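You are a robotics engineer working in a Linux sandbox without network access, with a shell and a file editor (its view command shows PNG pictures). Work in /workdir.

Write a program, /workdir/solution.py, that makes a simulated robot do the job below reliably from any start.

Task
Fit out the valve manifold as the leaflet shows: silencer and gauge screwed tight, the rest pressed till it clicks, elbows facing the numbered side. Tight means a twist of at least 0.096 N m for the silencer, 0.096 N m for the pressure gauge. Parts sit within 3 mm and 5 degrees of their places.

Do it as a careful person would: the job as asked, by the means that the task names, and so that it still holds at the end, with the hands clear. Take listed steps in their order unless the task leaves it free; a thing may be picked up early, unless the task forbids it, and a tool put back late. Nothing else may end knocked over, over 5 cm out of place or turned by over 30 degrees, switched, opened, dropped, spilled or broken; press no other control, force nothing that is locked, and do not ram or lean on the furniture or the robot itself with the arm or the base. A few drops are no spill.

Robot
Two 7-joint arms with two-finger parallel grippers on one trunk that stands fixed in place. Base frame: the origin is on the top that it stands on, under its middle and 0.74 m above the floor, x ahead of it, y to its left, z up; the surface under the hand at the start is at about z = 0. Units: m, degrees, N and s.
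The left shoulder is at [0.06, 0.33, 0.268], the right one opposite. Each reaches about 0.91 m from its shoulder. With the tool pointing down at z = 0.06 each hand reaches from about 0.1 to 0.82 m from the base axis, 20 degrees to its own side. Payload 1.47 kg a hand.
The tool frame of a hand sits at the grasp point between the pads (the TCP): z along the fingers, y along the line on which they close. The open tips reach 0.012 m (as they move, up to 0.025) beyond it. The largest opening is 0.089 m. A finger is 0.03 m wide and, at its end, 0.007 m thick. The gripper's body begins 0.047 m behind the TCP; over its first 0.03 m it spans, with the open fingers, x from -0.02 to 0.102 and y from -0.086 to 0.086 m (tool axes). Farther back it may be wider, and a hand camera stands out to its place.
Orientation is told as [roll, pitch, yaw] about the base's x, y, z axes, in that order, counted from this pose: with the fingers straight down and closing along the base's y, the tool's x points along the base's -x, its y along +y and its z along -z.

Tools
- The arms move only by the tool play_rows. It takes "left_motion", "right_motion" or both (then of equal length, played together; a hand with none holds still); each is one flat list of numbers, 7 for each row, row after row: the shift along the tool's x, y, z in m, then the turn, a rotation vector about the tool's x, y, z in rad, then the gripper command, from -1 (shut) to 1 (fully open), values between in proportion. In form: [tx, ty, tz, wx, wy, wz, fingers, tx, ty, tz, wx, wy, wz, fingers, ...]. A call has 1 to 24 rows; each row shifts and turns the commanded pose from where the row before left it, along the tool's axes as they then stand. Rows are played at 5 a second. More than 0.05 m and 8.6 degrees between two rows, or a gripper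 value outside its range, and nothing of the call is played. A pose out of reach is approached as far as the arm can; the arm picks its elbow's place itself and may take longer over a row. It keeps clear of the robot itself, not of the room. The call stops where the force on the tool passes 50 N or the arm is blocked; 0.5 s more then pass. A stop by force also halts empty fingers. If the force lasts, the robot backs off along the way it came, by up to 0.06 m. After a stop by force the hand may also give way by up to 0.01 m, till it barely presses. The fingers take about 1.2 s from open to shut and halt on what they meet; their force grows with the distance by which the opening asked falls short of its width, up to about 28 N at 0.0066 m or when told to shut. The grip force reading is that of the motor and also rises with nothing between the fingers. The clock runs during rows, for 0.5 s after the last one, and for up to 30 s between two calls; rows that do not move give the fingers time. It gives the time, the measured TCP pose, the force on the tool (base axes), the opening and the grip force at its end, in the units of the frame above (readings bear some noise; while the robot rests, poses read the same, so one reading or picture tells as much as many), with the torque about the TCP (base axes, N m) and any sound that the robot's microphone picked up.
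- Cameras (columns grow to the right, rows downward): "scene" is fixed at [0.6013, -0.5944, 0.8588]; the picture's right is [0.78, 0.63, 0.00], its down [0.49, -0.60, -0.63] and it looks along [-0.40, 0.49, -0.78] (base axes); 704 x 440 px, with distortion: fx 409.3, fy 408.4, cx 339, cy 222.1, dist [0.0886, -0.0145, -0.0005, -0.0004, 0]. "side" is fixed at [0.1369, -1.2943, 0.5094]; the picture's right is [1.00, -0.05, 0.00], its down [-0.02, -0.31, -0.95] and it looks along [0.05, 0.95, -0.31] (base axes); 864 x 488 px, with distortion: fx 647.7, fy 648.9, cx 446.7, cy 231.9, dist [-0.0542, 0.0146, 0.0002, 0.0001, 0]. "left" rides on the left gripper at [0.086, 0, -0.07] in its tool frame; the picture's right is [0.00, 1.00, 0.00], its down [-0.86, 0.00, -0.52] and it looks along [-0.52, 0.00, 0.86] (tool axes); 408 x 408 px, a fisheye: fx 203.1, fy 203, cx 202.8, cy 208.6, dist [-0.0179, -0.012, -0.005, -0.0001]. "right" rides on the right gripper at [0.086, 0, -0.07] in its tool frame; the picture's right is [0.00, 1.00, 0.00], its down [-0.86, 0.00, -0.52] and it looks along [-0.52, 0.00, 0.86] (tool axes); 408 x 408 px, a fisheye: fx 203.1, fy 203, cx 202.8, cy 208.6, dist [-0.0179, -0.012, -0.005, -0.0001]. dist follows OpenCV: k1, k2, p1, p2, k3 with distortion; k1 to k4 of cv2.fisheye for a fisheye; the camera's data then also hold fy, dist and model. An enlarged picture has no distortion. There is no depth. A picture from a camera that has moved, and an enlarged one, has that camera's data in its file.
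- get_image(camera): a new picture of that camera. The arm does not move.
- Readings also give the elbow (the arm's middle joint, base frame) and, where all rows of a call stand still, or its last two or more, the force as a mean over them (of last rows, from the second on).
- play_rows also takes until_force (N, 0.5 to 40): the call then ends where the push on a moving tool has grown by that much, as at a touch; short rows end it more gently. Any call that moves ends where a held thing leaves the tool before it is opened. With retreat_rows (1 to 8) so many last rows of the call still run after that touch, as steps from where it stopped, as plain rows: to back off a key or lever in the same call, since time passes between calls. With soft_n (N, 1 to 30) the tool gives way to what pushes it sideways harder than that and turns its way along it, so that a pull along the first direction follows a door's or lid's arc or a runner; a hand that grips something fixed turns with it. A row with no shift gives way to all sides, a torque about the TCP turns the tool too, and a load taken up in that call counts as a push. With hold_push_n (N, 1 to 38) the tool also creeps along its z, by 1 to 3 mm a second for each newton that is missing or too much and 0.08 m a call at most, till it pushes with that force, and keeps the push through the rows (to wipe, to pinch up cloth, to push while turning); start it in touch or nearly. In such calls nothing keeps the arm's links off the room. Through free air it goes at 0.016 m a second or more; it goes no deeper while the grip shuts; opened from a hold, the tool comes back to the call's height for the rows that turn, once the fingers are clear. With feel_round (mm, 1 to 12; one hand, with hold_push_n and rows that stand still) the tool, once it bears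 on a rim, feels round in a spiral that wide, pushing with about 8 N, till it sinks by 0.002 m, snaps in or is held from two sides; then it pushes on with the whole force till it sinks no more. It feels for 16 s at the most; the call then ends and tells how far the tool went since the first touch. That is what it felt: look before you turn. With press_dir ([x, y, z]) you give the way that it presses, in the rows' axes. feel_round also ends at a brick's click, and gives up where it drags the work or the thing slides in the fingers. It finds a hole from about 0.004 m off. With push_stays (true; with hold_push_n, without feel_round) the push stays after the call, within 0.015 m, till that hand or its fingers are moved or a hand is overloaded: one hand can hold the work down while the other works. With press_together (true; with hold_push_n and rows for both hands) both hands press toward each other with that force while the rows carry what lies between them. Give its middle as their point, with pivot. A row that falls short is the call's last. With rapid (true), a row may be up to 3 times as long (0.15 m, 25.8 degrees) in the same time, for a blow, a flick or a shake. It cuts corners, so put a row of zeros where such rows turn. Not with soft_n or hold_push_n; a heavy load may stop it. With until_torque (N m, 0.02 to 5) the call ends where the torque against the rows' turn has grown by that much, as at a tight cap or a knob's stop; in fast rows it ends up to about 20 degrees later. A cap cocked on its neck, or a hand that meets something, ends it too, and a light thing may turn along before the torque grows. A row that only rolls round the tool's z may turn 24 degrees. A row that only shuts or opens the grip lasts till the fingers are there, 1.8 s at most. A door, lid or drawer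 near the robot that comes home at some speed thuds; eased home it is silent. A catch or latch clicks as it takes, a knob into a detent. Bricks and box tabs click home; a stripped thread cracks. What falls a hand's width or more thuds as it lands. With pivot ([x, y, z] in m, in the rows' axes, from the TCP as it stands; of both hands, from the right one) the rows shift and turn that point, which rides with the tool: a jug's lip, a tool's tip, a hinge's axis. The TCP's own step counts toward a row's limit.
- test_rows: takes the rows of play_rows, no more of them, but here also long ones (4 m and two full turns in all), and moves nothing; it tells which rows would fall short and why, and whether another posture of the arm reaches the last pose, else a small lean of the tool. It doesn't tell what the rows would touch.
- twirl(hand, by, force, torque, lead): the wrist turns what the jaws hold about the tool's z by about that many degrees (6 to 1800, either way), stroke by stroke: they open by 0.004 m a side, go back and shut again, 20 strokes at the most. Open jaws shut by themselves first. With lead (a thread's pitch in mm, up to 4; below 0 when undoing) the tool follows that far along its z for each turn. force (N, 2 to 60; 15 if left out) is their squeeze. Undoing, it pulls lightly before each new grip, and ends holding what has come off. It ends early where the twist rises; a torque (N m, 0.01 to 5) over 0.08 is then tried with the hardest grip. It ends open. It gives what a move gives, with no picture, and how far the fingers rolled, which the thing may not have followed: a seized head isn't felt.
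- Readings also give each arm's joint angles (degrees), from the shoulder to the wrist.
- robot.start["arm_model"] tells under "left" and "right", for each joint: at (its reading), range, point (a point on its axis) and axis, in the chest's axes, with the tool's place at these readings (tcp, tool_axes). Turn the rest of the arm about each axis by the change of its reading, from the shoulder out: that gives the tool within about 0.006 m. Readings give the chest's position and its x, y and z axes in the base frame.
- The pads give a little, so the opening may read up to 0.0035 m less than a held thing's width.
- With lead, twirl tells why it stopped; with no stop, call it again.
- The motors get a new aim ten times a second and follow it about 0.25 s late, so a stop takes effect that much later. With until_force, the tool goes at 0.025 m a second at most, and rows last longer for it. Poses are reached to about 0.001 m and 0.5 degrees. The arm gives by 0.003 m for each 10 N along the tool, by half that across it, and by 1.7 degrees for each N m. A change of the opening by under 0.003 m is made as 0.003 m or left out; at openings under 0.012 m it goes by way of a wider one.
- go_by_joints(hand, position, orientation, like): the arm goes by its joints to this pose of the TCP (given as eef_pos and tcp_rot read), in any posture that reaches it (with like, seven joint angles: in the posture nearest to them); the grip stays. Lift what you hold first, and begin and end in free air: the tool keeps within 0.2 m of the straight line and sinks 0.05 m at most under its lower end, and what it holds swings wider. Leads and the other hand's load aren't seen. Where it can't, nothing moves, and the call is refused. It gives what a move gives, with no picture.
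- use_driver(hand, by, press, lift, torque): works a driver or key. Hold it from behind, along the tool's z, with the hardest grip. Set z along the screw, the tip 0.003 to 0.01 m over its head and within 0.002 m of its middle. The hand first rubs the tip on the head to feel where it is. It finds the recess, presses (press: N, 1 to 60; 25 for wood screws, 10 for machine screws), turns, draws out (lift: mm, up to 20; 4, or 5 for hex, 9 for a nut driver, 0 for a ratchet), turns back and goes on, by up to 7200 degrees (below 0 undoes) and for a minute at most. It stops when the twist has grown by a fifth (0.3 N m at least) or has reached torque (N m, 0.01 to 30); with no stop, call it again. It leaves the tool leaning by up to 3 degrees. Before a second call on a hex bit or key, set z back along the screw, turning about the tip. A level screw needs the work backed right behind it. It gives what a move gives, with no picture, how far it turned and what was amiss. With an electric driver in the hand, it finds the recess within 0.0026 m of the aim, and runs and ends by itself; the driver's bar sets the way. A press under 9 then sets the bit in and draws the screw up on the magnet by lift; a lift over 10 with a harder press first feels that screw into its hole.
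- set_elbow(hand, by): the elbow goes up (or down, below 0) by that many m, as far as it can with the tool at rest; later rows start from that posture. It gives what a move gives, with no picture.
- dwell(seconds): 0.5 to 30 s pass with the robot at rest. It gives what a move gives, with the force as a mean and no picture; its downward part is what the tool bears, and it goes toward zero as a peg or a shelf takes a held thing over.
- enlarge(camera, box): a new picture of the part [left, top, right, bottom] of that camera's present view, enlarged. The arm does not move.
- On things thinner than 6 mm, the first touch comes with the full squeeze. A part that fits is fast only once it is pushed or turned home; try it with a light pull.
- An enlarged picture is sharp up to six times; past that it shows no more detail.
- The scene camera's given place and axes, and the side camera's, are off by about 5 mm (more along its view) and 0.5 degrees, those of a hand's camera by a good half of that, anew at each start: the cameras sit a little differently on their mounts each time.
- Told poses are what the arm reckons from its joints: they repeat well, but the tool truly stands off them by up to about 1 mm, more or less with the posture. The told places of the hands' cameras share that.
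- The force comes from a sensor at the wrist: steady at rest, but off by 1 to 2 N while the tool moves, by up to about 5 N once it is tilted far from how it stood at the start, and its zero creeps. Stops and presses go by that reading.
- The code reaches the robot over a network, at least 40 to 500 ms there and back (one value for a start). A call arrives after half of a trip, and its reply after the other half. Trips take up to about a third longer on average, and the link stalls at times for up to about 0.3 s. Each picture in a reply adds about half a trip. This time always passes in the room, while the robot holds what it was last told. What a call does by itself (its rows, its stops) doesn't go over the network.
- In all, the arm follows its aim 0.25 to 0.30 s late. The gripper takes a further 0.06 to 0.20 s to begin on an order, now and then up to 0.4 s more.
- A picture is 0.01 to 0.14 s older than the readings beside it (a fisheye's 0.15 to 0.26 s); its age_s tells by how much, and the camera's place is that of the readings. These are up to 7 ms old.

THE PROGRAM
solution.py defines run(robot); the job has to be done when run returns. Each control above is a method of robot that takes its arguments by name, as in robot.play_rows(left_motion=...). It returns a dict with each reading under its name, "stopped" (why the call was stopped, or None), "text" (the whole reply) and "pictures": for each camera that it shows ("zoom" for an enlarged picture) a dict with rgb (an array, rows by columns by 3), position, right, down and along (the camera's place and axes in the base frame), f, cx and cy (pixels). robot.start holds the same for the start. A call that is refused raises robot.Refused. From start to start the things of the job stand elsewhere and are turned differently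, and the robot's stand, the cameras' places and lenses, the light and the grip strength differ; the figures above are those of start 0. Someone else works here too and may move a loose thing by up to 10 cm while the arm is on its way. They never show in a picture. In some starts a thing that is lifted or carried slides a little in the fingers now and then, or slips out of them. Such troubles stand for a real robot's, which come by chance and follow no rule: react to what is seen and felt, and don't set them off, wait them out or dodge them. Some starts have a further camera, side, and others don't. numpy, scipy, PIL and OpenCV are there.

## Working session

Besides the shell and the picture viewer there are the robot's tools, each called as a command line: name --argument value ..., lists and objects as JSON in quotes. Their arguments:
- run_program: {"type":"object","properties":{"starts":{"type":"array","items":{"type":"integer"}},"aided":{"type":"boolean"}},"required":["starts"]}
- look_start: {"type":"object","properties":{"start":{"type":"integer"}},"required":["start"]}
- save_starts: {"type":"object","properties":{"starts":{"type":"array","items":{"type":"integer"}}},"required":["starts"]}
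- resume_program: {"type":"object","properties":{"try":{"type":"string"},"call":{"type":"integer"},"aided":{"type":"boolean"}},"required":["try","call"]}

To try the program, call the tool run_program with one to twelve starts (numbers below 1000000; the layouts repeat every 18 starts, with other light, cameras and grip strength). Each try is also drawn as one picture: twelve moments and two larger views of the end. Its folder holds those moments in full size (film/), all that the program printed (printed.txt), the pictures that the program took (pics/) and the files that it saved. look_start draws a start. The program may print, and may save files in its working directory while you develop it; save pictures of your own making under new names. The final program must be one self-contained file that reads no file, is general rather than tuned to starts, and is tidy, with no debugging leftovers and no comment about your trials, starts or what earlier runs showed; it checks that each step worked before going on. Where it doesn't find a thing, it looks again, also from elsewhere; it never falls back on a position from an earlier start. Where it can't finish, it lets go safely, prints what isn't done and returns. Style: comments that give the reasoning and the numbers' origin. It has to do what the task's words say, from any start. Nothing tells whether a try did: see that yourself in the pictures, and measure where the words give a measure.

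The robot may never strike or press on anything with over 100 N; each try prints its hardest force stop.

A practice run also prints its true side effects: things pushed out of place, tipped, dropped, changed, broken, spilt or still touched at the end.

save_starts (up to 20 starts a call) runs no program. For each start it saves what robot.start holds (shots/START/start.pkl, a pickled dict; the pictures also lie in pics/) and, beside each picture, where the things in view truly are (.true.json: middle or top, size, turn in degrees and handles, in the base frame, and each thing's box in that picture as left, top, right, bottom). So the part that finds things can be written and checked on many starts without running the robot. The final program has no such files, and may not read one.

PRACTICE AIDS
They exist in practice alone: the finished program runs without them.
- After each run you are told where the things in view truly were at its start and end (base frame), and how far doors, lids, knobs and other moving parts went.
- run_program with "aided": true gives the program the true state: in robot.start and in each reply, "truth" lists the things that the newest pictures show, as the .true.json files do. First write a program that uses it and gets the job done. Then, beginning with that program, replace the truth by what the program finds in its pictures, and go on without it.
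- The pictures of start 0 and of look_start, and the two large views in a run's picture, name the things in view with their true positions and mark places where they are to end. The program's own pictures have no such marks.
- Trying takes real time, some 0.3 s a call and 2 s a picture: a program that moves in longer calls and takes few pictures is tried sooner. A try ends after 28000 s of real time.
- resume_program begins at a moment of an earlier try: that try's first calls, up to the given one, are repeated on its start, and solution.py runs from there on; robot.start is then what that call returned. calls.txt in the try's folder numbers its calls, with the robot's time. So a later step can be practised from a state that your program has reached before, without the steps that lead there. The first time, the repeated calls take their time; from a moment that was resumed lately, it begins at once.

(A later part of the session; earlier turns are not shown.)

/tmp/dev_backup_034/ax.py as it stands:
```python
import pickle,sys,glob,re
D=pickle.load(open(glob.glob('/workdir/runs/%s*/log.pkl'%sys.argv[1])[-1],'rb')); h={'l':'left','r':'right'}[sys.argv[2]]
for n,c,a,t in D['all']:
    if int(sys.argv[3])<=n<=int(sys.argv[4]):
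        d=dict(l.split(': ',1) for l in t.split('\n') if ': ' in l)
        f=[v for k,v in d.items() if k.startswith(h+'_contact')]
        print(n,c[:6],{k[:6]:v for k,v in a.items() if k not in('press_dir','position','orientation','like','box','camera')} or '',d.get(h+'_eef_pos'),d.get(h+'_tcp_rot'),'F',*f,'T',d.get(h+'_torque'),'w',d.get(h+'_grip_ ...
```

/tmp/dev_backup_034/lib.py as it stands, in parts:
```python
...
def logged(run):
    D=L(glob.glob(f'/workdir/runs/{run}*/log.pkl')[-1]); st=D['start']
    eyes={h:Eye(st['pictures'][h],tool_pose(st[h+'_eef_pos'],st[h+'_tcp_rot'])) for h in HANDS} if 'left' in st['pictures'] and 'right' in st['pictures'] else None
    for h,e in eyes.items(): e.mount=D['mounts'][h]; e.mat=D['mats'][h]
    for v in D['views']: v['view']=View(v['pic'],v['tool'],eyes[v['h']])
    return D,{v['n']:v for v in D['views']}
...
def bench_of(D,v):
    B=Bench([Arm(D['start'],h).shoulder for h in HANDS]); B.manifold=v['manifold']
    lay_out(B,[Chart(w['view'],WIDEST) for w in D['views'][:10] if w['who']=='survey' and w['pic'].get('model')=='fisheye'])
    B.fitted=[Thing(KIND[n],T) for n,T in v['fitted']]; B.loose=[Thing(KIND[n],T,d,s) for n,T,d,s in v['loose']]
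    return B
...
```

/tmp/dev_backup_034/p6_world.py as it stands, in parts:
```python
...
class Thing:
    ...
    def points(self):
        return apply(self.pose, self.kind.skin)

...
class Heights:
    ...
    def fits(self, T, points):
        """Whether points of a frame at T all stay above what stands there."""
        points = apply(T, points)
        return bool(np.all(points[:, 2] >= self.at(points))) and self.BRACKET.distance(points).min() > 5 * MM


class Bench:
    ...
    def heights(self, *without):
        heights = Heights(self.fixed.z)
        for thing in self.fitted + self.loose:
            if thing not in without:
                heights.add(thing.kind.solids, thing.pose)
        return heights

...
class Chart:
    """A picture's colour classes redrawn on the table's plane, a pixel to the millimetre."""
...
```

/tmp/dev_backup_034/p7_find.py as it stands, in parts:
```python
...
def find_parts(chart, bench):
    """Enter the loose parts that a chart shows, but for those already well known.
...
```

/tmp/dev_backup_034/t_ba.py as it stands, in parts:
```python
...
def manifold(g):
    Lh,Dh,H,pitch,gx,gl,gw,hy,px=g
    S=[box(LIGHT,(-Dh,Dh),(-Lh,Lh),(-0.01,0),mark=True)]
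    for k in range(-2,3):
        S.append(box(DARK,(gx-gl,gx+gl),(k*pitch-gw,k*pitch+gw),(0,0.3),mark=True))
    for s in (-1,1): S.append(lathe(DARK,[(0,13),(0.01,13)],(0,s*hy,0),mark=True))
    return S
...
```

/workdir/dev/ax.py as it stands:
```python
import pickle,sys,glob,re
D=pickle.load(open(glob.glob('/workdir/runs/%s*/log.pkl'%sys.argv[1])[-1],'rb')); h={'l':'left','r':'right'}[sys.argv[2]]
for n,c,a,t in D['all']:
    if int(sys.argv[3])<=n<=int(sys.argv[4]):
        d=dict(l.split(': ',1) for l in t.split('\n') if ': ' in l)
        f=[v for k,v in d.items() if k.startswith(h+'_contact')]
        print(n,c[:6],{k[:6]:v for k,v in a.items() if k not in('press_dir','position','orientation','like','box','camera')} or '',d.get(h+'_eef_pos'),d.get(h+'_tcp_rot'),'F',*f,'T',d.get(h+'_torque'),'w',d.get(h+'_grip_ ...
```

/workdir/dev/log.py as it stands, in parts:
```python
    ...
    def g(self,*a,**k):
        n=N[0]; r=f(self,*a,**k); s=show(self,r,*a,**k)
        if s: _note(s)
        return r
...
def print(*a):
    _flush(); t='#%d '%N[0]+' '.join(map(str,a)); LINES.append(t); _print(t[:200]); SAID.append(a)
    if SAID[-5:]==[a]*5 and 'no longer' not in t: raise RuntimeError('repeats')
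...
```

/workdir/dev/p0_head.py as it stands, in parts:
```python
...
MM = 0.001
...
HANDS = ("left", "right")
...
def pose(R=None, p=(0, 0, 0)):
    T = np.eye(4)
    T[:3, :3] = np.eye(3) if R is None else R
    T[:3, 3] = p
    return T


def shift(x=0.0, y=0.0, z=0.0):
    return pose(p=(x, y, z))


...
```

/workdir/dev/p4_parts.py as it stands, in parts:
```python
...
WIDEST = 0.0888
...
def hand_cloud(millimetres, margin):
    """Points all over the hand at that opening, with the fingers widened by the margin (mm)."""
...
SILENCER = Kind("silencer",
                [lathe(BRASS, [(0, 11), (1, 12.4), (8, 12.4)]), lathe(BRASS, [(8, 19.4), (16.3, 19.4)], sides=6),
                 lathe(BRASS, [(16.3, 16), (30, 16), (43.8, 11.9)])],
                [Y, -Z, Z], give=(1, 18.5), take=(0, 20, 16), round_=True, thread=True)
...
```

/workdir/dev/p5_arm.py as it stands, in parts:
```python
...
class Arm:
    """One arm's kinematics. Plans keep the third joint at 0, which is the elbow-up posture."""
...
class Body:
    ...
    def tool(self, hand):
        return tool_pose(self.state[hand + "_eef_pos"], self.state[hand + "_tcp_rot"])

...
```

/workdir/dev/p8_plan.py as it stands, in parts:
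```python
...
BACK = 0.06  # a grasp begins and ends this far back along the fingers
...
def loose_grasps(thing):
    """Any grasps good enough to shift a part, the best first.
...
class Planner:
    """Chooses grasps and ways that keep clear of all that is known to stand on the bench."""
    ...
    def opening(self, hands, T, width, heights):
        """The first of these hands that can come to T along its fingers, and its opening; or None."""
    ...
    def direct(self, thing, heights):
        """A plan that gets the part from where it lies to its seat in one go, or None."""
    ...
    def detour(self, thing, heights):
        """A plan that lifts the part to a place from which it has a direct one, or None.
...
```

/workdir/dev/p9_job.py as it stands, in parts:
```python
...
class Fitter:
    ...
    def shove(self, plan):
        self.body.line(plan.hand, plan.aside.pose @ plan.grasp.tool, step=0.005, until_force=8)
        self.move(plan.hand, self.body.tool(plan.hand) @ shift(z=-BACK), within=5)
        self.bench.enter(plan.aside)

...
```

View /tmp/a.png

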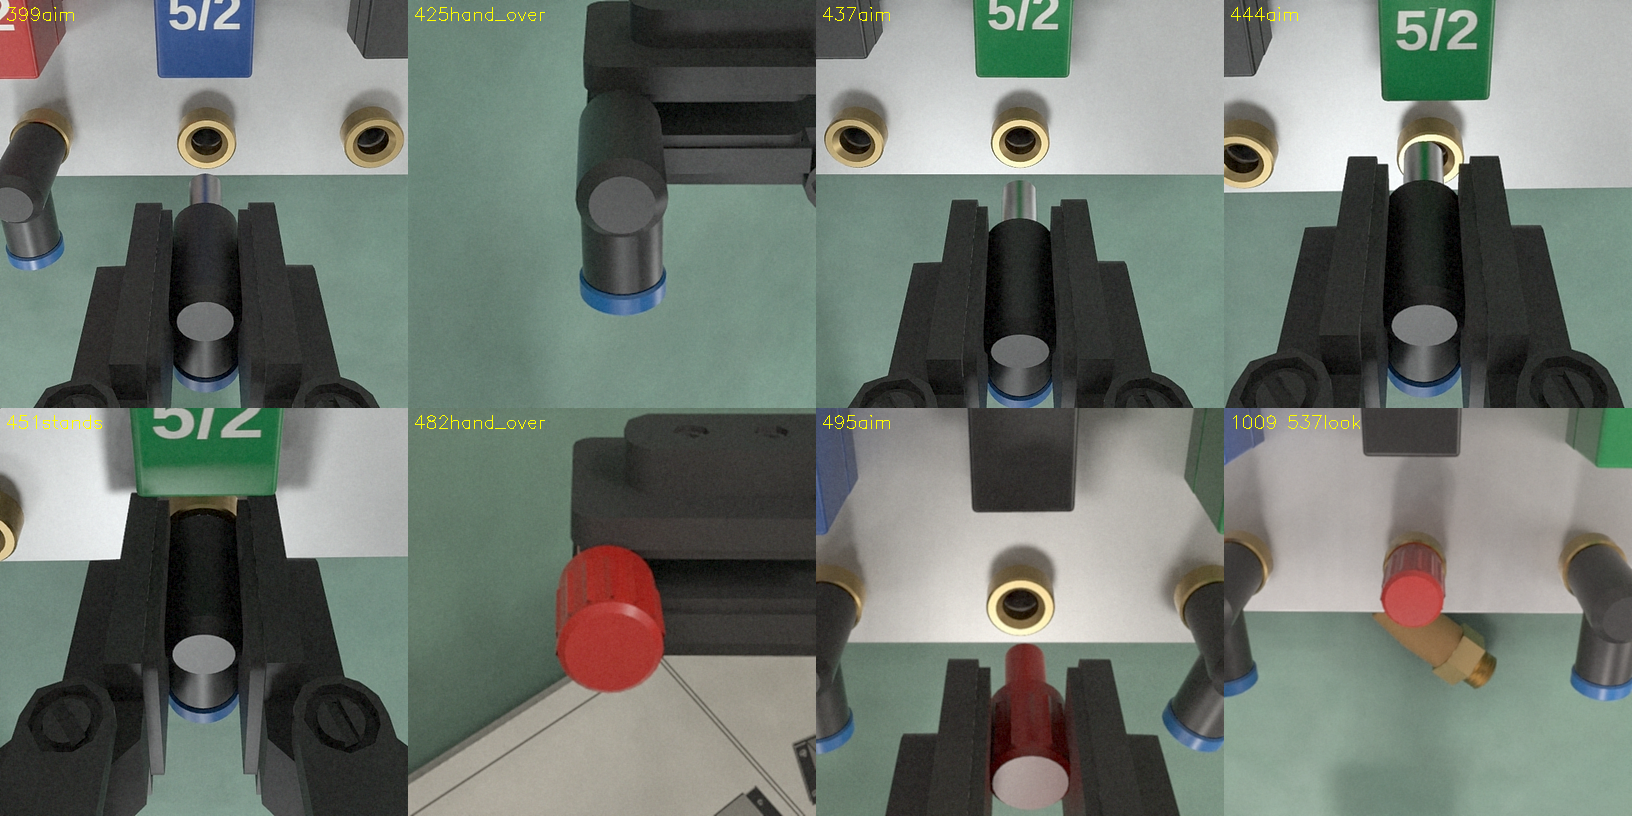

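```bash
cd /workdir/dev; python3 ax.py 035_start1011 l 434 462 q | sed -E 's/ F \[.*w / w /' | cut -c1-200 | grep -v enlarg; python3 - <<'E'
import pickle
D=pickle.load(open('/workdir/runs/035_start1011/log.pkl','rb'))
for n,c,a,t in D['all']:
    if n in(452,453,454): print(n,[l for l in t.split('\n') if not l.startswith(('right_','chest','left_'))])
E
```

```text
434 go_by_ {'hand': 'right'} [0.2961, 0.366, 0.1093] [45.3, 0.5, -180.0] w 0.014   [-46.2, -10.8, 6.8, 155.4, 36.6, 72.2, -63.3]
435 play_r  [0.2517, -0.1111, 0.1006] [-0.4, -0.1, 179.9] w 0.014   [12.5, 22.0, 56.4, 123.0, -25.1, 47.6, 84.4]
436 play_r  [0.2514, -0.1094, 0.1025] [0.1, 0.0, -179.6] w 0.014   [11.7, 21.0, 57.0, 123.8, -24.3, 46.9, 84.4]
438 play_r  [0.2528, -0.1105, 0.0833] [0.1, 0.0, -179.6] w 0.014   [14.1, 23.7, 54.0, 124.1, -27.4, 44.8, 86.3]
439 play_r  [0.2528, -0.1095, 0.082] [0.0, 0.5, 179.9] w 0.014   [14.4, 23.6, 53.8, 124.3, -28.0, 44.6, 86.4]
440 play_r  [0.2538, -0.1092, 0.0828] [-0.5, 0.3, -179.6] w 0.014   [14.7, 23.7, 53.6, 123.7, -27.8, 45.5, 86.7]
441 play_r {'hold_p': 8} [0.2543, -0.1096, 0.0785] [-0.8, 0.6, -179.5] w 0.014   [15.7, 24.3, 52.7, 123.5, -28.7, 45.4, 87.4]
442 play_r {'hold_p': 10, 'feel_r': 4} [0.2628, -0.108, 0.0711] [0.9, 0.6, -179.9] w 12 (left hand): it sank and bears again, or is held from two sides; the com'] [14.9, 24.6, 51.5, 124.8, -29.3, 42.0
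443 play_r  [0.2625, -0.1074, 0.0913] [0.9, 0.5, -179.9] w 0.014   [12.7, 21.7, 54.2, 124.6, -25.7, 44.1, 83.7]
445 play_r  [0.2527, -0.1111, 0.0797] [0.0, -5.3, -180.0] w 0.014   [12.8, 26.6, 54.3, 121.9, -23.0, 46.6, 81.1]
446 play_r  [0.2527, -0.1096, 0.0793] [0.1, -5.8, -179.9] w 0.014   [12.2, 26.6, 54.6, 122.2, -22.5, 46.5, 80.6]
447 play_r {'hold_p': 8} [0.254, -0.1099, 0.0643] [0.2, -5.2, -179.8] w 0.014   [14.2, 28.0, 52.1, 122.6, -24.8, 44.3, 82.1]
448 play_r {'hold_p': 18, 'soft_n': 3} [0.254, -0.1099, 0.0643] [0.3, -5.1, -179.9] w 0.014   [14.3, 27.9, 52.1, 122.8, -24.8, 44.1, 82.0]
449 play_r {'hold_p': 24, 'soft_n': 3} [0.2539, -0.1098, 0.0643] [0.4, -5.0, -179.9] w 0.014   [14.2, 27.8, 52.1, 123.0, -24.8, 43.8, 82.0]
450 play_r {'hold_p': 30, 'soft_n': 3} [0.2539, -0.1097, 0.0643] [0.7, -4.9, -180.0] w 0.014   [14.1, 27.6, 52.1, 123.3, -24.8, 43.4, 82.0]
452 play_r  [0.2537, -0.1095, 0.0643] [0.6, -4.8, 180.0] w 0.0255   [14.4, 27.4, 51.9, 123.4, -24.7, 43.3, 81.9]
453 play_r  [0.257, -0.1029, 0.1089] [0.3, -5.4, -180.0] w 0.0255   [8.6, 21.2, 57.7, 122.6, -17.1, 49.0, 76.4]
454 play_r  [0.2602, -0.1089, 0.1236] [0.5, -5.1, -179.9] w 0.0255   [8.5, 20.4, 58.3, 120.7, -16.0, 51.0, 75.9]
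455 play_r  [0.26, -0.1091, 0.1235] [0.6, -5.1, -179.9] w 0.0   [8.5, 20.5, 58.3, 120.7, -16.0, 51.0, 75.9]
456 play_r  [0.2503, -0.1107, 0.1136] [-0.2, -0.1, -179.7] w 0.0   [13.0, 18.9, 55.9, 123.0, -21.1, 48.4, 82.2]
457 play_r  [0.251, -0.1086, 0.1114] [-0.2, -0.1, -179.7] w 0.0   [12.8, 18.9, 55.9, 123.4, -21.1, 48.0, 82.1]
458 play_r  [0.2509, -0.1108, 0.1129] [0.3, 0.0, 179.8] w 0.0   [12.7, 18.7, 56.1, 123.5, -21.1, 47.5, 81.6]
459 play_r {'until_': 4} [0.2513, -0.1098, 0.0908] [0.2, 0.0, 179.8] w 10 (left hand): the force on the tool changed by as much as was asked; the '] [15.0, 21.4, 53.2, 124.4, -24.4, 44.8, 83.8]
460 play_r {'hold_p': 30, 'soft_n': 3} [0.2508, -0.1099, 0.0895] [0.3, 1.0, 179.9] w 0.0 snap  [15.9, 21.0, 52.4, 124.8, -25.3, 44.1, 84.9]
461 play_r  [0.2491, -0.1033, 0.0957] [-0.7, -0.7, 179.9] w 0.0   [14.2, 20.0, 53.9, 124.7, -22.0, 46.3, 82.1]
462 play_r  [0.2513, -0.1095, 0.1129] [0.0, 0.0, -179.5] w 0.0   [13.6, 18.1, 55.0, 123.6, -20.2, 47.5, 81.6]
452 ['t: 1061.1', "left joints allow a turn about the tool's z of: [280.0, -110.0]"]
453 ['t: 1062.3', "left joints allow a turn about the tool's z of: [280.0, -110.0]"]
454 ['t: 1063.2', "left joints allow a turn about the tool's z of: [280.0, -110.0]"]
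```

```bash
cd /workdir/dev; cat > /tmp/q.py <<'E'
exec(open('/workdir/dev/lib.py').read())
np.set_printoptions(suppress=True,linewidth=150,precision=3)
D,V=logged('035_start1009')
v=[v for v in D['views'] if v['who']=='look'][-1]; B=bench_of(D,v)
print([(t.kind.name,t.middle,t.down,round(t.score,2)) for t in B.loose])
th=[t for t in B.loose if t.kind is SILENCER][0]; B.loose=[t for t in B.loose if t is not th]; find_parts(Chart(v['view'],WIDEST),B)
th=[t for t in B.loose if t.kind is SILENCER][0]; print(th.pose,th.middle,th.score,B.manifold[:3,3], th.points.max(0))
P=Planner({h:Arm(D['start'],h) for h in HANDS},B)
for name,fit in (('all fitted',B.fitted),('no elbows',B.fitted[:5])):
    keep=B.fitted; H=B.heights(th,*[t for t in B.fitted if t not in fit])
    gs=loose_grasps(th); print(name,len(gs),'fit:',sum(all(H.fits(th.pose@g.tool@shift(z=-b),hand_cloud(round(g.width/MM)+6,1)) for b in (0,0.01,0.03,BACK)) for g in gs),'reach+fit',sum(bool(P.opening(HANDS,th.pose@g.tool,g.width,H)) for g in gs))
    print(P.direct(th,H),P.detour(th,H),P.shove(th,H))
E
python3 /tmp/q.py; grep -l "sil 2[12][0-9].*,-2" ../runs/*/trace.txt; ls -d ../runs/*_start{1,19,37,55,73,91}
```

```text
[('gauge', array([ 0.343, -0.052,  0.052]), array([0., 1., 0.]), np.float64(0.13)), ('gauge', array([ 0.409, -0.129,  0.02 ]), array([-0., -0., -1.]), np.float64(0.64)), ('silencer', array([ 0.22 , -0.019,  0.01 ]), array([0., 1., 0.]), np.float64(0.51)), ('gauge', array([0.342, 0.021, 0.052]), array([0., 0., 1.]), np.float64(0.12))]
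[[ 0.781  0.     0.625  0.206]
 [-0.625  0.     0.781 -0.039]
 [ 0.    -1.     0.     0.01 ]
 [ 0.     0.     0.     1.   ]] [ 0.22  -0.021  0.01 ] 0.42364066720791715 [0.3   0.031 0.032] [ 0.238 -0.001  0.019]
all fitted 317 fit: 0 reach+fit 0
None None None
no elbows 317 fit: 6 reach+fit 6
None <__main__.Plan object at 0x7f8bd991a9e0> <__main__.Plan object at 0x7f8bf2798b90>
../runs/035_start1009/trace.txt
../runs/002_start1
../runs/003_start1
../runs/004_start1
../runs/005_start1
../runs/017_start19
../runs/018_start19
../runs/019_start19
../runs/020_start19ls: cannot access '../runs/*_start37': No such file or directory
ls: cannot access '../runs/*_start55': No such file or directory
ls: cannot access '../runs/*_start73': No such file or directory
ls: cannot access '../runs/*_start91': No such file or directory
```

```bash
cd /workdir/dev; cat > /tmp/q.py <<'E'
import pickle,glob,json,numpy as np
np.set_printoptions(suppress=True,linewidth=170,precision=1)
rows=[]
for f in sorted(glob.glob('/workdir/runs/035*/log.pkl')):
    D=pickle.load(open(f,'rb')); A=D['all']; S=[dict(l.split(': ',1) for l in t.split('\n') if ': ' in l) for n,c,a,t in A]
    for i,(n,c,a,t) in enumerate(A[:-3]):
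        if a.get('hold_push_n',0)>=10 and A[i+1][1]=='play_rows' and not A[i+1][2] and A[i+2][1]=='play_rows':
            for h in('left','right'):
                g=lambda k,key:np.array(json.loads(S[k][h+key]))
                try: w=g(i+1,'_grip_width')-g(i,'_grip_width')
                except KeyError: continue
                if w>0.005:
                    p=[g(i+k,'_eef_pos')*1000 for k in range(3)]; F=[v for k,v in S[i].items() if k.startswith(h+'_contact')][0]
                    rows.append((np.hypot(*(p[2]-p[1])[:2]),f.split('/')[3][4:],n,h[0],a['hold_push_n'],F,p[1]-p[0],p[2]-p[1],g(i,'_joint angles')[:4]))
rows.sort(key=lambda r:-r[0])
print(len(rows))
for r in rows[:14]+rows[14::12]: print(*r[1:])
E
python3 /tmp/q.py; sed -n 452,454p ../runs/035_start1011/calls.txt | cut -c1-400
```

```text
118
start1011 64 r 24 [-1.0, -1.6, 24.9] [ 0.  -0.1  0. ] [-3.6 -8.3 46.2] [ 26.   15.6  31.3 131.2]
start1012 330 r 24 [-1.5, -1.5, 21.4] [ 0.   0.  -0.1] [-8.9 -1.6 50.6] [-15.6 -32.7  42.8 172.3]
start1011 204 r 24 [-1.5, -0.8, 24.2] [ 0.   0.  -0.1] [-7.7 -4.4 48.3] [ 10.1   3.2  41.6 145.5]
start1017 348 l 24 [-0.5, 3.4, 27.1] [-0.1  0.1 -0.1] [-7.5  4.4 50.2] [  3.5  -8.9  57.8 154.2]
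start1013 626 r 24 [-1.6, -1.8, 22.0] [0. 0. 0.] [-6.  -5.6 50.2] [ 15.9  -3.2  43.3 151.1]
start1015 60 r 24 [-0.5, -1.3, 22.7] [ 0.  -0.1 -0.1] [-6.9 -4.2 47. ] [ 22.5   8.6  32.7 139.1]
start1017 183 r 24 [-1.0, -1.2, 24.3] [ 0.   0.  -0.1] [-6.6 -3.9 50.7] [ -8.2  -6.   58.  152. ]
start1010 297 r 24 [-2.1, -0.7, 21.9] [ 0.   0.  -0.1] [-6.6 -3.8 50.4] [  7.4  -5.5  40.7 153. ]
start1008 444 l 18 [0.0, 3.0, 19.5] [-0.1  0.   0. ] [-3.1  6.7 52.8] [ -3.4   4.4  63.  146. ]
start1015 635 r 24 [-0.6, -2.6, 23.7] [-0.1 -0.1 -0.1] [-5.5 -4.8 49.6] [  5.8 -24.1  50.2 165.3]
start1016 290 l 24 [-0.6, 2.4, 24.7] [ 0.1 -0.1  0.1] [-3.1  6.5 50.4] [ -7.3  10.1  68.  142.8]
start1017 466 l 24 [0.0, 1.1, 23.8] [ 0.   0.  -0.1] [-4.2  5.8 50. ] [ 15.8   2.8  44.6 145.8]
start1010 189 r 24 [0.5, -0.6, 20.5] [0. 0. 0.] [-5.5 -4.4 48.8] [ 24.6   2.4  26.4 145.4]
start1012 192 l 24 [-1.2, 1.5, 23.4] [-0.1  0.1 -0.1] [-2.5  6.5 44. ] [ 39.8  23.5  22.3 117.5]
start1019 380 l 24 [0.0, 2.2, 23.6] [0. 0. 0.] [ 1.5  6.8 45.4] [ 43.1  33.5  35.9 106.5]
start1018 157 r 24 [-0.5, -1.1, 22.9] [0. 0. 0.] [-1.8 -6.1 45.1] [ 34.3  25.6  28.8 115.6]
start1012 389 l 24 [-0.6, 0.5, 22.0] [-0.1  0.  -0.1] [-2.2  5.5 47.6] [ 25.2  15.1  39.5 131.9]
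start1008 170 l 24 [-0.6, 0.1, 22.2] [-0.1  0.   0. ] [-3.6  4.5 50.4] [ -7.    3.9  56.8 145. ]
start1019 326 l 24 [0.9, 2.2, 22.2] [-0.1  0.1 -0.1] [-1.4  5.3 48.4] [ 26.5  21.1  46.4 127. ]
start1014 323 l 24 [-0.3, 2.9, 23.2] [ 0.   0.  -0.1] [-3.4  4.  49.8] [ 14.9  -3.3  43.8 150.2]
start1015 415 l 24 [-1.2, 1.4, 23.8] [ 0.   0.1 -0.1] [-2.4  4.3 49.9] [ 11.5  -3.2  47.2 149.7]
start1018 61 l 24 [-2.0, 2.5, 25.3] [-0.1  0.  -0.1] [-4.   1.9 49.8] [ -0.2 -22.4  28.7 167.3]
start1019 253 l 24 [0.3, 1.2, 22.1] [ 0.1  0.1 -0.1] [-2.3  3.2 51.5] [-23.9 -34.2  93.6 142.1]
452 1061.1 s play_rows
453 1062.3 s play_rows
454 1063.2 s play_rows
```

```bash
cd /workdir/dev; python3 ax.py 035_start1011 l 403 408 | cut -c1-200; cat > x_rel.py <<'E'
import numpy as np
H='left'
def run(robot):
    p0=np.array(robot.start[H+'_eef_pos']); w=robot.start[H+'_grip_width']
    g=lambda w: 2*w/0.0888-1
    def say(tag,r): print(tag,((np.array(r[H+'_eef_pos'])-p0)*1000).round(1),r[H+'_tcp_rot'],[v for k,v in r.items() if k.startswith(H+'_contact')],r[H+'_grip_width'],r.get('heard',''),(r['stopped'] or '')[:60])
    def rows(tag,rs,**k): say(tag,robot.play_rows(**{H+'_motion':sum(rs,[])},**k))
    shut,opn=g(0.0035),g(w+0.012)
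    still=lambda gr,n=1:[[0]*6+[gr]]*n
    up=lambda d,n:[[0,0,-d,0,0,0,opn]]*n
    say('start',robot.start)
    exec(open('/workdir/dev/x_case.py').read())
E
cat > x_case.py <<'E'
say('dwell',robot.dwell(seconds=0.5))
rows('open',still(opn))
rows('still',still(opn,3))
rows('up3',up(0.003,1))
rows('up3',up(0.003,1))
rows('up10',up(0.005,2))
rows('up40',up(0.02,2))
E
cp x_rel.py ../solution.py
```

```text
403 play_r {'hold_p': 8} [0.2506, -0.0201, 0.0695] [0.3, -0.5, 179.9] F [1.6, 1.1, 6.1] T [0.05, -0.13, -0.01] w 0.014   
404 play_r {'hold_p': 18, 'soft_n': 3} [0.2505, -0.0204, 0.069] [0.4, -0.6, 179.9] F [-0.8, 2.6, 17.6] T [0.1, -0.06, 0.0] w 0.014   
405 play_r {'hold_p': 24, 'soft_n': 3} [0.2509, -0.0202, 0.0678] [0.3, -1.6, -179.9] F [0.1, 0.2, 20.5] T [0.04, 0.19, 0.03] w 0.014 snap  
406 play_r  [0.2509, -0.0201, 0.0678] [0.3, -1.7, -179.9] F [0.0, 0.1, -0.3] T [-0.01, -0.01, -0.01] w 0.026   
407 play_r  [0.2499, -0.0145, 0.1187] [0.4, -1.6, -179.9] F [0.2, 0.1, -0.2] T [0.01, 0.02, -0.02] w 0.026   
408 play_r  [0.2522, -0.0207, 0.1281] [-0.2, -1.8, -179.9] F [0.0, 0.1, -0.2] T [-0.01, -0.01, -0.02] w 0.026   
```

resume_program --try "035_start1011" --call 405

```text
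start 1011: the program ran to its end; ended at 963 s after 7 calls; force stops 0; side effects: none; picture: runs/036_start1011/film.png
truly, at the start (base frame, m): solenoid valve middle [0.281, 0.38, 0.01], turned -40.0 degrees; solenoid valve middle [0.428, 0.268, 0.01], turned -174.0 degrees; solenoid valve middle [0.422, 0.047, 0.01], turned 174.0 degrees; blanking plate middle [0.309, 0.242, 0.009], turned -163.0 degrees; solenoid valve middle [0.161, 0.158, 0.01], turned -138.0 degrees; elbow fitting middle [0.529, -0.316, 0.007], turned -150.0 degrees; elbow fitting middle [0.459, -0.365, 0.007], turned -80.0 degrees; elbow fitting middle [0.163, -0.14, 0.007], turned 119.0 degrees; elbow fitting middle [0.463, -0.253, 0.007], turned 66.0 degrees; port stopper middle [0.466, -0.11, 0.007], turned -133.0 degrees; pressure gauge middle [0.383, -0.225, 0.02], turned -82.0 degrees; silencer middle [0.459, -0.028, 0.008], turned -68.0 degrees; leaflet middle [0.627, 0.023, 0.133], turned -85.0 degrees
truly, at the end (base frame, m): solenoid valve middle [0.32, -0.02, 0.055], turned -90.0 degrees; solenoid valve middle [0.32, 0.025, 0.055], turned -90.0 degrees; solenoid valve middle [0.32, 0.069, 0.056], turned -90.0 degrees; blanking plate middle [0.32, -0.065, 0.041], turned -90.0 degrees; solenoid valve middle [0.32, -0.11, 0.055], turned -90.0 degrees; elbow fitting middle [0.529, -0.316, 0.007], turned -150.0 degrees; elbow fitting middle [0.248, -0.02, 0.044], turned -90.0 degrees; elbow fitting middle [0.247, 0.025, 0.044], turned -89.0 degrees; elbow fitting middle [0.247, 0.07, 0.044], turned -90.0 degrees; port stopper middle [0.466, -0.11, 0.007], turned -133.0 degrees; pressure gauge middle [0.383, -0.225, 0.02], turned -82.0 degrees; silencer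 middle [0.459, -0.028, 0.008], turned -68.0 degrees; leaflet middle [0.631, 0.023, 0.133], turned -85.0 degrees
start [0. 0. 0.] [0.3, -1.6, -179.9] [[0.1, 0.2, 20.5]] 0.014 snap 
dwell [0. 0. 0.] [0.3, -1.6, -179.9] [[0.0, 0.2, 20.6]] 0.014  
open [0. 0. 0.] [0.3, -1.7, -179.9] [[0.1, -0.1, -0.1]] 0.026  
still [0. 0. 0.] [0.3, -1.7, -179.9] [[0.1, 0.0, -0.3]] 0.026  
up3 [-3.5  4.2 -5.4] [0.3, -1.6, -179.9] [[0.0, 0.0, -0.3]] 0.026  
up3 [-2.9  5.  -2.4] [0.3, -1.7, -179.9] [[0.2, 0.1, -0.3]] 0.026  
up10 [-2.8  4.6  7. ] [0.3, -1.7, -179.9] [[0.0, 0.1, -0.3]] 0.026  
up40 [-0.8  5.5 47.1] [0.4, -1.6, -179.8] [[0.3, 0.1, -0.3]] 0.026
```

```bash
cd /workdir/dev; cat > x_case.py <<'E'
rows('open',still(opn))
rows('soft still',still(opn,2),soft_n=1)
rows('up3',up(0.003,1))
rows('up10',up(0.005,2))
E
```

```text
(no output)
```

resume_program --try "035_start1011" --call 405

```text
start 1011: the program ran to its end; ended at 960 s after 4 calls; force stops 0; side effects: none; picture: runs/037_start1011/film.png
truly, at the start (base frame, m): solenoid valve middle [0.281, 0.38, 0.01], turned -40.0 degrees; solenoid valve middle [0.428, 0.268, 0.01], turned -174.0 degrees; solenoid valve middle [0.422, 0.047, 0.01], turned 174.0 degrees; blanking plate middle [0.309, 0.242, 0.009], turned -163.0 degrees; solenoid valve middle [0.161, 0.158, 0.01], turned -138.0 degrees; elbow fitting middle [0.529, -0.316, 0.007], turned -150.0 degrees; elbow fitting middle [0.459, -0.365, 0.007], turned -80.0 degrees; elbow fitting middle [0.163, -0.14, 0.007], turned 119.0 degrees; elbow fitting middle [0.463, -0.253, 0.007], turned 66.0 degrees; port stopper middle [0.466, -0.11, 0.007], turned -133.0 degrees; pressure gauge middle [0.383, -0.225, 0.02], turned -82.0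 degrees; silencer middle [0.459, -0.028, 0.008], turned -68.0 degrees; leaflet middle [0.627, 0.023, 0.133], turned -85.0 degrees
truly, at the end (base frame, m): solenoid valve middle [0.32, -0.02, 0.055], turned -90.0 degrees; solenoid valve middle [0.32, 0.025, 0.055], turned -90.0 degrees; solenoid valve middle [0.32, 0.069, 0.056], turned -90.0 degrees; blanking plate middle [0.32, -0.065, 0.041], turned -90.0 degrees; solenoid valve middle [0.32, -0.11, 0.055], turned -90.0 degrees; elbow fitting middle [0.529, -0.316, 0.007], turned -150.0 degrees; elbow fitting middle [0.248, -0.02, 0.044], turned -90.0 degrees; elbow fitting middle [0.247, 0.025, 0.044], turned -89.0 degrees; elbow fitting middle [0.247, 0.07, 0.044], turned -90.0 degrees; port stopper middle [0.466, -0.11, 0.007], turned -133.0 degrees; pressure gauge middle [0.383, -0.225, 0.02], turned -82.0 degrees; silencer middle [0.459, -0.028, 0.008], turned -68.0 degrees; leaflet middle [0.631, 0.023, 0.133], turned -85.0 degrees
start [0. 0. 0.] [0.3, -1.6, -179.9] [[0.1, 0.2, 20.5]] 0.014 snap 
open [0.  0.1 0. ] [0.3, -1.7, -179.9] [[0.0, 0.1, -0.3]] 0.026  
soft still [0. 0. 0.] [0.3, -1.7, -179.9] [[0.1, 0.0, -0.2]] 0.026  
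up3 [0.4 0.  2.9] [0.3, -1.7, -179.9] [[-0.5, 0.1, 0.0]] 0.026  
up10 [-0.4 -0.2 12.5] [0.3, -1.7, -179.9] [[0.0, 0.0, -0.2]] 0.026
```

```bash
cd /workdir/dev; cat > x_case.py <<'E'
rows('open',still(opn))
say('elbow',robot.set_elbow(hand=H,by=0.005))
rows('up3',up(0.003,1))
rows('up10',up(0.005,2))
E
```

```text
(no output)
```

resume_program --try "035_start1011" --call 405

```text
start 1011: the program ran to its end; ended at 959 s after 4 calls; force stops 0; side effects: none; picture: runs/038_start1011/film.png
truly, at the start (base frame, m): solenoid valve middle [0.281, 0.38, 0.01], turned -40.0 degrees; solenoid valve middle [0.428, 0.268, 0.01], turned -174.0 degrees; solenoid valve middle [0.422, 0.047, 0.01], turned 174.0 degrees; blanking plate middle [0.309, 0.242, 0.009], turned -163.0 degrees; solenoid valve middle [0.161, 0.158, 0.01], turned -138.0 degrees; elbow fitting middle [0.529, -0.316, 0.007], turned -150.0 degrees; elbow fitting middle [0.459, -0.365, 0.007], turned -80.0 degrees; elbow fitting middle [0.163, -0.14, 0.007], turned 119.0 degrees; elbow fitting middle [0.463, -0.253, 0.007], turned 66.0 degrees; port stopper middle [0.466, -0.11, 0.007], turned -133.0 degrees; pressure gauge middle [0.383, -0.225, 0.02], turned -82.0 degrees; silencer middle [0.459, -0.028, 0.008], turned -68.0 degrees; leaflet middle [0.627, 0.023, 0.133], turned -85.0 degrees
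truly, at the end (base frame, m): solenoid valve middle [0.32, -0.02, 0.055], turned -90.0 degrees; solenoid valve middle [0.32, 0.025, 0.055], turned -90.0 degrees; solenoid valve middle [0.32, 0.069, 0.056], turned -90.0 degrees; blanking plate middle [0.32, -0.065, 0.041], turned -90.0 degrees; solenoid valve middle [0.32, -0.11, 0.055], turned -90.0 degrees; elbow fitting middle [0.529, -0.316, 0.007], turned -150.0 degrees; elbow fitting middle [0.248, -0.02, 0.044], turned -90.0 degrees; elbow fitting middle [0.247, 0.025, 0.044], turned -89.0 degrees; elbow fitting middle [0.247, 0.07, 0.044], turned -90.0 degrees; port stopper middle [0.466, -0.11, 0.007], turned -133.0 degrees; pressure gauge middle [0.383, -0.225, 0.02], turned -82.0 degrees; silencer middle [0.459, -0.028, 0.008], turned -68.0 degrees; leaflet middle [0.631, 0.023, 0.133], turned -85.0 degrees
start [0. 0. 0.] [0.3, -1.6, -179.9] [[0.1, 0.2, 20.5]] 0.014 snap 
open [0.  0.1 0. ] [0.3, -1.7, -179.9] [[0.0, 0.1, -0.3]] 0.026  
elbow [0. 0. 0.] [0.3, -1.7, -179.9] [[0.0, -0.1, -0.2]] 0.026  
up3 [-3.2  4.1 -5.3] [0.3, -1.7, -179.9] [[0.0, -0.1, -0.4]] 0.026  
up10 [-3.1  4.9  4. ] [0.3, -1.7, -179.9] [[0.0, 0.1, -0.4]] 0.026
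```

```bash
cd /workdir/dev; cat > x_case.py <<'E'
rows('soft shut',still(shut,6),soft_n=3)
rows('open',still(opn))
rows('up3',up(0.003,1))
rows('up10',up(0.005,2))
E
```

```text
(no output)
```

resume_program --try "035_start1011" --call 405

```text
start 1011: the program ran to its end; ended at 960 s after 4 calls; force stops 0; side effects: none; picture: runs/039_start1011/film.png
truly, at the start (base frame, m): solenoid valve middle [0.281, 0.38, 0.01], turned -40.0 degrees; solenoid valve middle [0.428, 0.268, 0.01], turned -174.0 degrees; solenoid valve middle [0.422, 0.047, 0.01], turned 174.0 degrees; blanking plate middle [0.309, 0.242, 0.009], turned -163.0 degrees; solenoid valve middle [0.161, 0.158, 0.01], turned -138.0 degrees; elbow fitting middle [0.529, -0.316, 0.007], turned -150.0 degrees; elbow fitting middle [0.459, -0.365, 0.007], turned -80.0 degrees; elbow fitting middle [0.163, -0.14, 0.007], turned 119.0 degrees; elbow fitting middle [0.463, -0.253, 0.007], turned 66.0 degrees; port stopper middle [0.466, -0.11, 0.007], turned -133.0 degrees; pressure gauge middle [0.383, -0.225, 0.02], turned -82.0 degrees; silencer middle [0.459, -0.028, 0.008], turned -68.0 degrees; leaflet middle [0.627, 0.023, 0.133], turned -85.0 degrees
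truly, at the end (base frame, m): solenoid valve middle [0.32, -0.02, 0.055], turned -90.0 degrees; solenoid valve middle [0.32, 0.025, 0.055], turned -90.0 degrees; solenoid valve middle [0.32, 0.069, 0.056], turned -90.0 degrees; blanking plate middle [0.32, -0.065, 0.041], turned -90.0 degrees; solenoid valve middle [0.32, -0.11, 0.055], turned -90.0 degrees; elbow fitting middle [0.529, -0.316, 0.007], turned -150.0 degrees; elbow fitting middle [0.248, -0.02, 0.044], turned -90.0 degrees; elbow fitting middle [0.247, 0.025, 0.044], turned -89.0 degrees; elbow fitting middle [0.247, 0.07, 0.044], turned -90.0 degrees; port stopper middle [0.466, -0.11, 0.007], turned -133.0 degrees; pressure gauge middle [0.383, -0.225, 0.02], turned -82.0 degrees; silencer middle [0.459, -0.028, 0.008], turned -68.0 degrees; leaflet middle [0.631, 0.023, 0.133], turned -85.0 degrees
start [0. 0. 0.] [0.3, -1.6, -179.9] [[0.1, 0.2, 20.5]] 0.014 snap 
soft shut [0. 0. 0.] [0.3, -1.6, -179.9] [[0.1, 0.2, 20.6]] 0.014  
open [0. 0. 0.] [0.3, -1.7, -179.9] [[0.0, 0.1, -0.3]] 0.026  
up3 [-3.   4.2 -5.5] [0.3, -1.7, -180.0] [[0.1, -0.2, -0.3]] 0.026  
up10 [-2.7  4.8  4. ] [0.3, -1.7, -180.0] [[0.0, 0.0, -0.4]] 0.026
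```

```bash
cd /workdir/dev; cat > x_case.py <<'E'
rows('open',still(opn))
rows('soft still',still(opn,1),soft_n=3)
rows('up60',up(0.03,2))
rows('shut',still(-1))
rows('down',[[0,0,0.003,0,0,0,-1]]*20,until_force=4)
rows('press',still(-1,12),hold_push_n=30,soft_n=3)
rows('ease',still(-1,12),hold_push_n=2,soft_n=3)
rows('up3',[[0,0,-0.003,0,0,0,-1]])
rows('up20',[[0,0,-0.02,0,0,0,-1]])
E
```

```text
(no output)
```

resume_program --try "035_start1011" --call 405

```text
start 1011: the program ran to its end; ended at 972 s after 9 calls; force stops 0; side effects: none; picture: runs/040_start1011/film.png
truly, at the start (base frame, m): solenoid valve middle [0.281, 0.38, 0.01], turned -40.0 degrees; solenoid valve middle [0.428, 0.268, 0.01], turned -174.0 degrees; solenoid valve middle [0.422, 0.047, 0.01], turned 174.0 degrees; blanking plate middle [0.309, 0.242, 0.009], turned -163.0 degrees; solenoid valve middle [0.161, 0.158, 0.01], turned -138.0 degrees; elbow fitting middle [0.529, -0.316, 0.007], turned -150.0 degrees; elbow fitting middle [0.459, -0.365, 0.007], turned -80.0 degrees; elbow fitting middle [0.163, -0.14, 0.007], turned 119.0 degrees; elbow fitting middle [0.463, -0.253, 0.007], turned 66.0 degrees; port stopper middle [0.466, -0.11, 0.007], turned -133.0 degrees; pressure gauge middle [0.383, -0.225, 0.02], turned -82.0 degrees; silencer middle [0.459, -0.028, 0.008], turned -68.0 degrees; leaflet middle [0.627, 0.023, 0.133], turned -85.0 degrees
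truly, at the end (base frame, m): solenoid valve middle [0.32, -0.02, 0.055], turned -90.0 degrees; solenoid valve middle [0.32, 0.025, 0.055], turned -90.0 degrees; solenoid valve middle [0.32, 0.069, 0.056], turned -90.0 degrees; blanking plate middle [0.32, -0.065, 0.041], turned -90.0 degrees; solenoid valve middle [0.32, -0.11, 0.055], turned -90.0 degrees; elbow fitting middle [0.529, -0.316, 0.007], turned -150.0 degrees; elbow fitting middle [0.248, -0.02, 0.044], turned -90.0 degrees; elbow fitting middle [0.247, 0.025, 0.044], turned -89.0 degrees; elbow fitting middle [0.247, 0.07, 0.044], turned -90.0 degrees; port stopper middle [0.466, -0.11, 0.007], turned -133.0 degrees; pressure gauge middle [0.383, -0.225, 0.02], turned -82.0 degrees; silencer middle [0.459, -0.028, 0.008], turned -68.0 degrees; leaflet middle [0.631, 0.023, 0.133], turned -85.0 degrees
start [0. 0. 0.] [0.3, -1.6, -179.9] [[0.1, 0.2, 20.5]] 0.014 snap 
open [0.  0.1 0. ] [0.3, -1.7, -179.9] [[0.0, 0.1, -0.3]] 0.026  
soft still [0. 0. 0.] [0.3, -1.7, -179.9] [[0.0, 0.0, -0.2]] 0.026  
up60 [ 2.2  0.4 59.6] [0.4, -1.6, -179.9] [[0.0, 0.1, -0.4]] 0.026  
shut [ 2.   0.1 59.7] [0.3, -1.7, -179.9] [[0.0, 0.2, -0.4]] 0.0  
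down [ 1.1  0.1 21.9] [0.3, -1.7, -179.9] [[-0.1, 0.0, 0.5]] 0.0  stopped in row 15 (left hand): the force on the tool changed
press [ 0.7  0.1 21.5] [0.4, -0.8, -180.0] [[-0.1, 0.3, 30.6]] 0.0  
ease [-2.9  5.6 22.3] [-0.2, -1.4, 180.0] [[0.8, -1.4, 2.2]] 0.0  
up3 [-3.5  6.4 23.9] [-0.4, -1.5, -180.0] [[0.0, 0.1, -0.4]] 0.0  
up20 [-3.2  5.8 45.1] [-0.3, -1.4, -179.9] [[-0.1, 0.6, 0.3]] 0.0
```

```bash
cd /workdir/dev; cat > x_case.py <<'E'
rows('open soft',still(opn),soft_n=3)
rows('up3',up(0.003,1))
rows('up10',up(0.005,2))
E
```

```text
(no output)
```

resume_program --try "035_start1011" --call 405

```text
start 1011: the program ran to its end; ended at 959 s after 3 calls; force stops 0; side effects: none; picture: runs/041_start1011/film.png
truly, at the start (base frame, m): solenoid valve middle [0.281, 0.38, 0.01], turned -40.0 degrees; solenoid valve middle [0.428, 0.268, 0.01], turned -174.0 degrees; solenoid valve middle [0.422, 0.047, 0.01], turned 174.0 degrees; blanking plate middle [0.309, 0.242, 0.009], turned -163.0 degrees; solenoid valve middle [0.161, 0.158, 0.01], turned -138.0 degrees; elbow fitting middle [0.529, -0.316, 0.007], turned -150.0 degrees; elbow fitting middle [0.459, -0.365, 0.007], turned -80.0 degrees; elbow fitting middle [0.163, -0.14, 0.007], turned 119.0 degrees; elbow fitting middle [0.463, -0.253, 0.007], turned 66.0 degrees; port stopper middle [0.466, -0.11, 0.007], turned -133.0 degrees; pressure gauge middle [0.383, -0.225, 0.02], turned -82.0 degrees; silencer middle [0.459, -0.028, 0.008], turned -68.0 degrees; leaflet middle [0.627, 0.023, 0.133], turned -85.0 degrees
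truly, at the end (base frame, m): solenoid valve middle [0.32, -0.02, 0.055], turned -90.0 degrees; solenoid valve middle [0.32, 0.025, 0.055], turned -90.0 degrees; solenoid valve middle [0.32, 0.069, 0.056], turned -90.0 degrees; blanking plate middle [0.32, -0.065, 0.041], turned -90.0 degrees; solenoid valve middle [0.32, -0.11, 0.055], turned -90.0 degrees; elbow fitting middle [0.529, -0.316, 0.007], turned -150.0 degrees; elbow fitting middle [0.248, -0.02, 0.044], turned -90.0 degrees; elbow fitting middle [0.247, 0.025, 0.044], turned -89.0 degrees; elbow fitting middle [0.247, 0.07, 0.044], turned -90.0 degrees; port stopper middle [0.466, -0.11, 0.007], turned -133.0 degrees; pressure gauge middle [0.383, -0.225, 0.02], turned -82.0 degrees; silencer middle [0.459, -0.028, 0.008], turned -68.0 degrees; leaflet middle [0.631, 0.023, 0.133], turned -85.0 degrees
start [0. 0. 0.] [0.3, -1.6, -179.9] [[0.1, 0.2, 20.5]] 0.014 snap 
open soft [ -3.    3.3 -10.2] [-0.2, -1.8, -179.9] [[-6.5, 4.9, 16.0]] 0.0272  
up3 [ -3.4   3.2 -10.1] [0.0, -1.5, -179.9] [[-0.2, 0.5, 0.9]] 0.026  stopped in row 1 (left hand): the held thing left the tool; 
up10 [-3.   3.6 -0.1] [0.1, -1.6, -179.8] [[0.2, 0.2, -0.2]] 0.026
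```

```bash
cd /workdir/dev; cat > x_case.py <<'E'
rows('open',still(opn))
rows('soft still',still(opn,1),soft_n=3)
rows('up60',up(0.03,2))
rows('shut',still(-1))
rows('down',[[0,0,0.003,0,0,0,-1]]*20,until_force=4)
rows('press',still(-1,12),hold_push_n=30,soft_n=3)
rows('open',still(opn))
rows('soft still',still(opn,1),soft_n=3)
rows('up3',up(0.003,1))
rows('up20',up(0.02,1))
E
```

```text
(no output)
```

resume_program --try "035_start1011" --call 405

```text
start 1011: the program ran to its end; ended at 972 s after 10 calls; force stops 0; side effects: none; picture: runs/042_start1011/film.png
truly, at the start (base frame, m): solenoid valve middle [0.281, 0.38, 0.01], turned -40.0 degrees; solenoid valve middle [0.428, 0.268, 0.01], turned -174.0 degrees; solenoid valve middle [0.422, 0.047, 0.01], turned 174.0 degrees; blanking plate middle [0.309, 0.242, 0.009], turned -163.0 degrees; solenoid valve middle [0.161, 0.158, 0.01], turned -138.0 degrees; elbow fitting middle [0.529, -0.316, 0.007], turned -150.0 degrees; elbow fitting middle [0.459, -0.365, 0.007], turned -80.0 degrees; elbow fitting middle [0.163, -0.14, 0.007], turned 119.0 degrees; elbow fitting middle [0.463, -0.253, 0.007], turned 66.0 degrees; port stopper middle [0.466, -0.11, 0.007], turned -133.0 degrees; pressure gauge middle [0.383, -0.225, 0.02], turned -82.0 degrees; silencer middle [0.459, -0.028, 0.008], turned -68.0 degrees; leaflet middle [0.627, 0.023, 0.133], turned -85.0 degrees
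truly, at the end (base frame, m): solenoid valve middle [0.32, -0.02, 0.055], turned -90.0 degrees; solenoid valve middle [0.32, 0.025, 0.055], turned -90.0 degrees; solenoid valve middle [0.32, 0.069, 0.056], turned -90.0 degrees; blanking plate middle [0.32, -0.065, 0.041], turned -90.0 degrees; solenoid valve middle [0.32, -0.11, 0.055], turned -90.0 degrees; elbow fitting middle [0.529, -0.316, 0.007], turned -150.0 degrees; elbow fitting middle [0.248, -0.02, 0.044], turned -90.0 degrees; elbow fitting middle [0.247, 0.025, 0.044], turned -89.0 degrees; elbow fitting middle [0.247, 0.07, 0.044], turned -90.0 degrees; port stopper middle [0.466, -0.11, 0.007], turned -133.0 degrees; pressure gauge middle [0.383, -0.225, 0.02], turned -82.0 degrees; silencer middle [0.459, -0.028, 0.008], turned -68.0 degrees; leaflet middle [0.631, 0.023, 0.133], turned -85.0 degrees
start [0. 0. 0.] [0.3, -1.6, -179.9] [[0.1, 0.2, 20.5]] 0.014 snap 
open [0.  0.1 0. ] [0.3, -1.7, -179.9] [[0.0, 0.1, -0.3]] 0.026  
soft still [0. 0. 0.] [0.3, -1.7, -179.9] [[0.0, 0.0, -0.2]] 0.026  
up60 [ 2.2  0.4 59.6] [0.4, -1.6, -179.9] [[0.0, 0.1, -0.4]] 0.026  
shut [ 2.   0.1 59.7] [0.3, -1.7, -179.9] [[0.0, 0.2, -0.4]] 0.0  
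down [ 1.1  0.1 21.9] [0.3, -1.7, -179.9] [[-0.1, 0.0, 0.5]] 0.0  stopped in row 15 (left hand): the force on the tool changed
press [ 0.7  0.1 21.5] [0.4, -0.8, -180.0] [[-0.1, 0.3, 30.6]] 0.0  
open [ 0.6  0.6 21.7] [0.4, -0.8, -180.0] [[0.1, 0.0, -0.4]] 0.026  
soft still [ 0.9  0.4 21.7] [-0.5, -1.5, -180.0] [[0.1, 0.1, -0.2]] 0.026  
up3 [ 0.7  0.3 24.9] [-0.4, -1.5, -180.0] [[0.1, 0.1, -0.3]] 0.026  
up20 [ 1.2  0.  45.4] [-0.3, -1.4, 180.0] [[0.0, 0.2, -0.2]] 0.026
```

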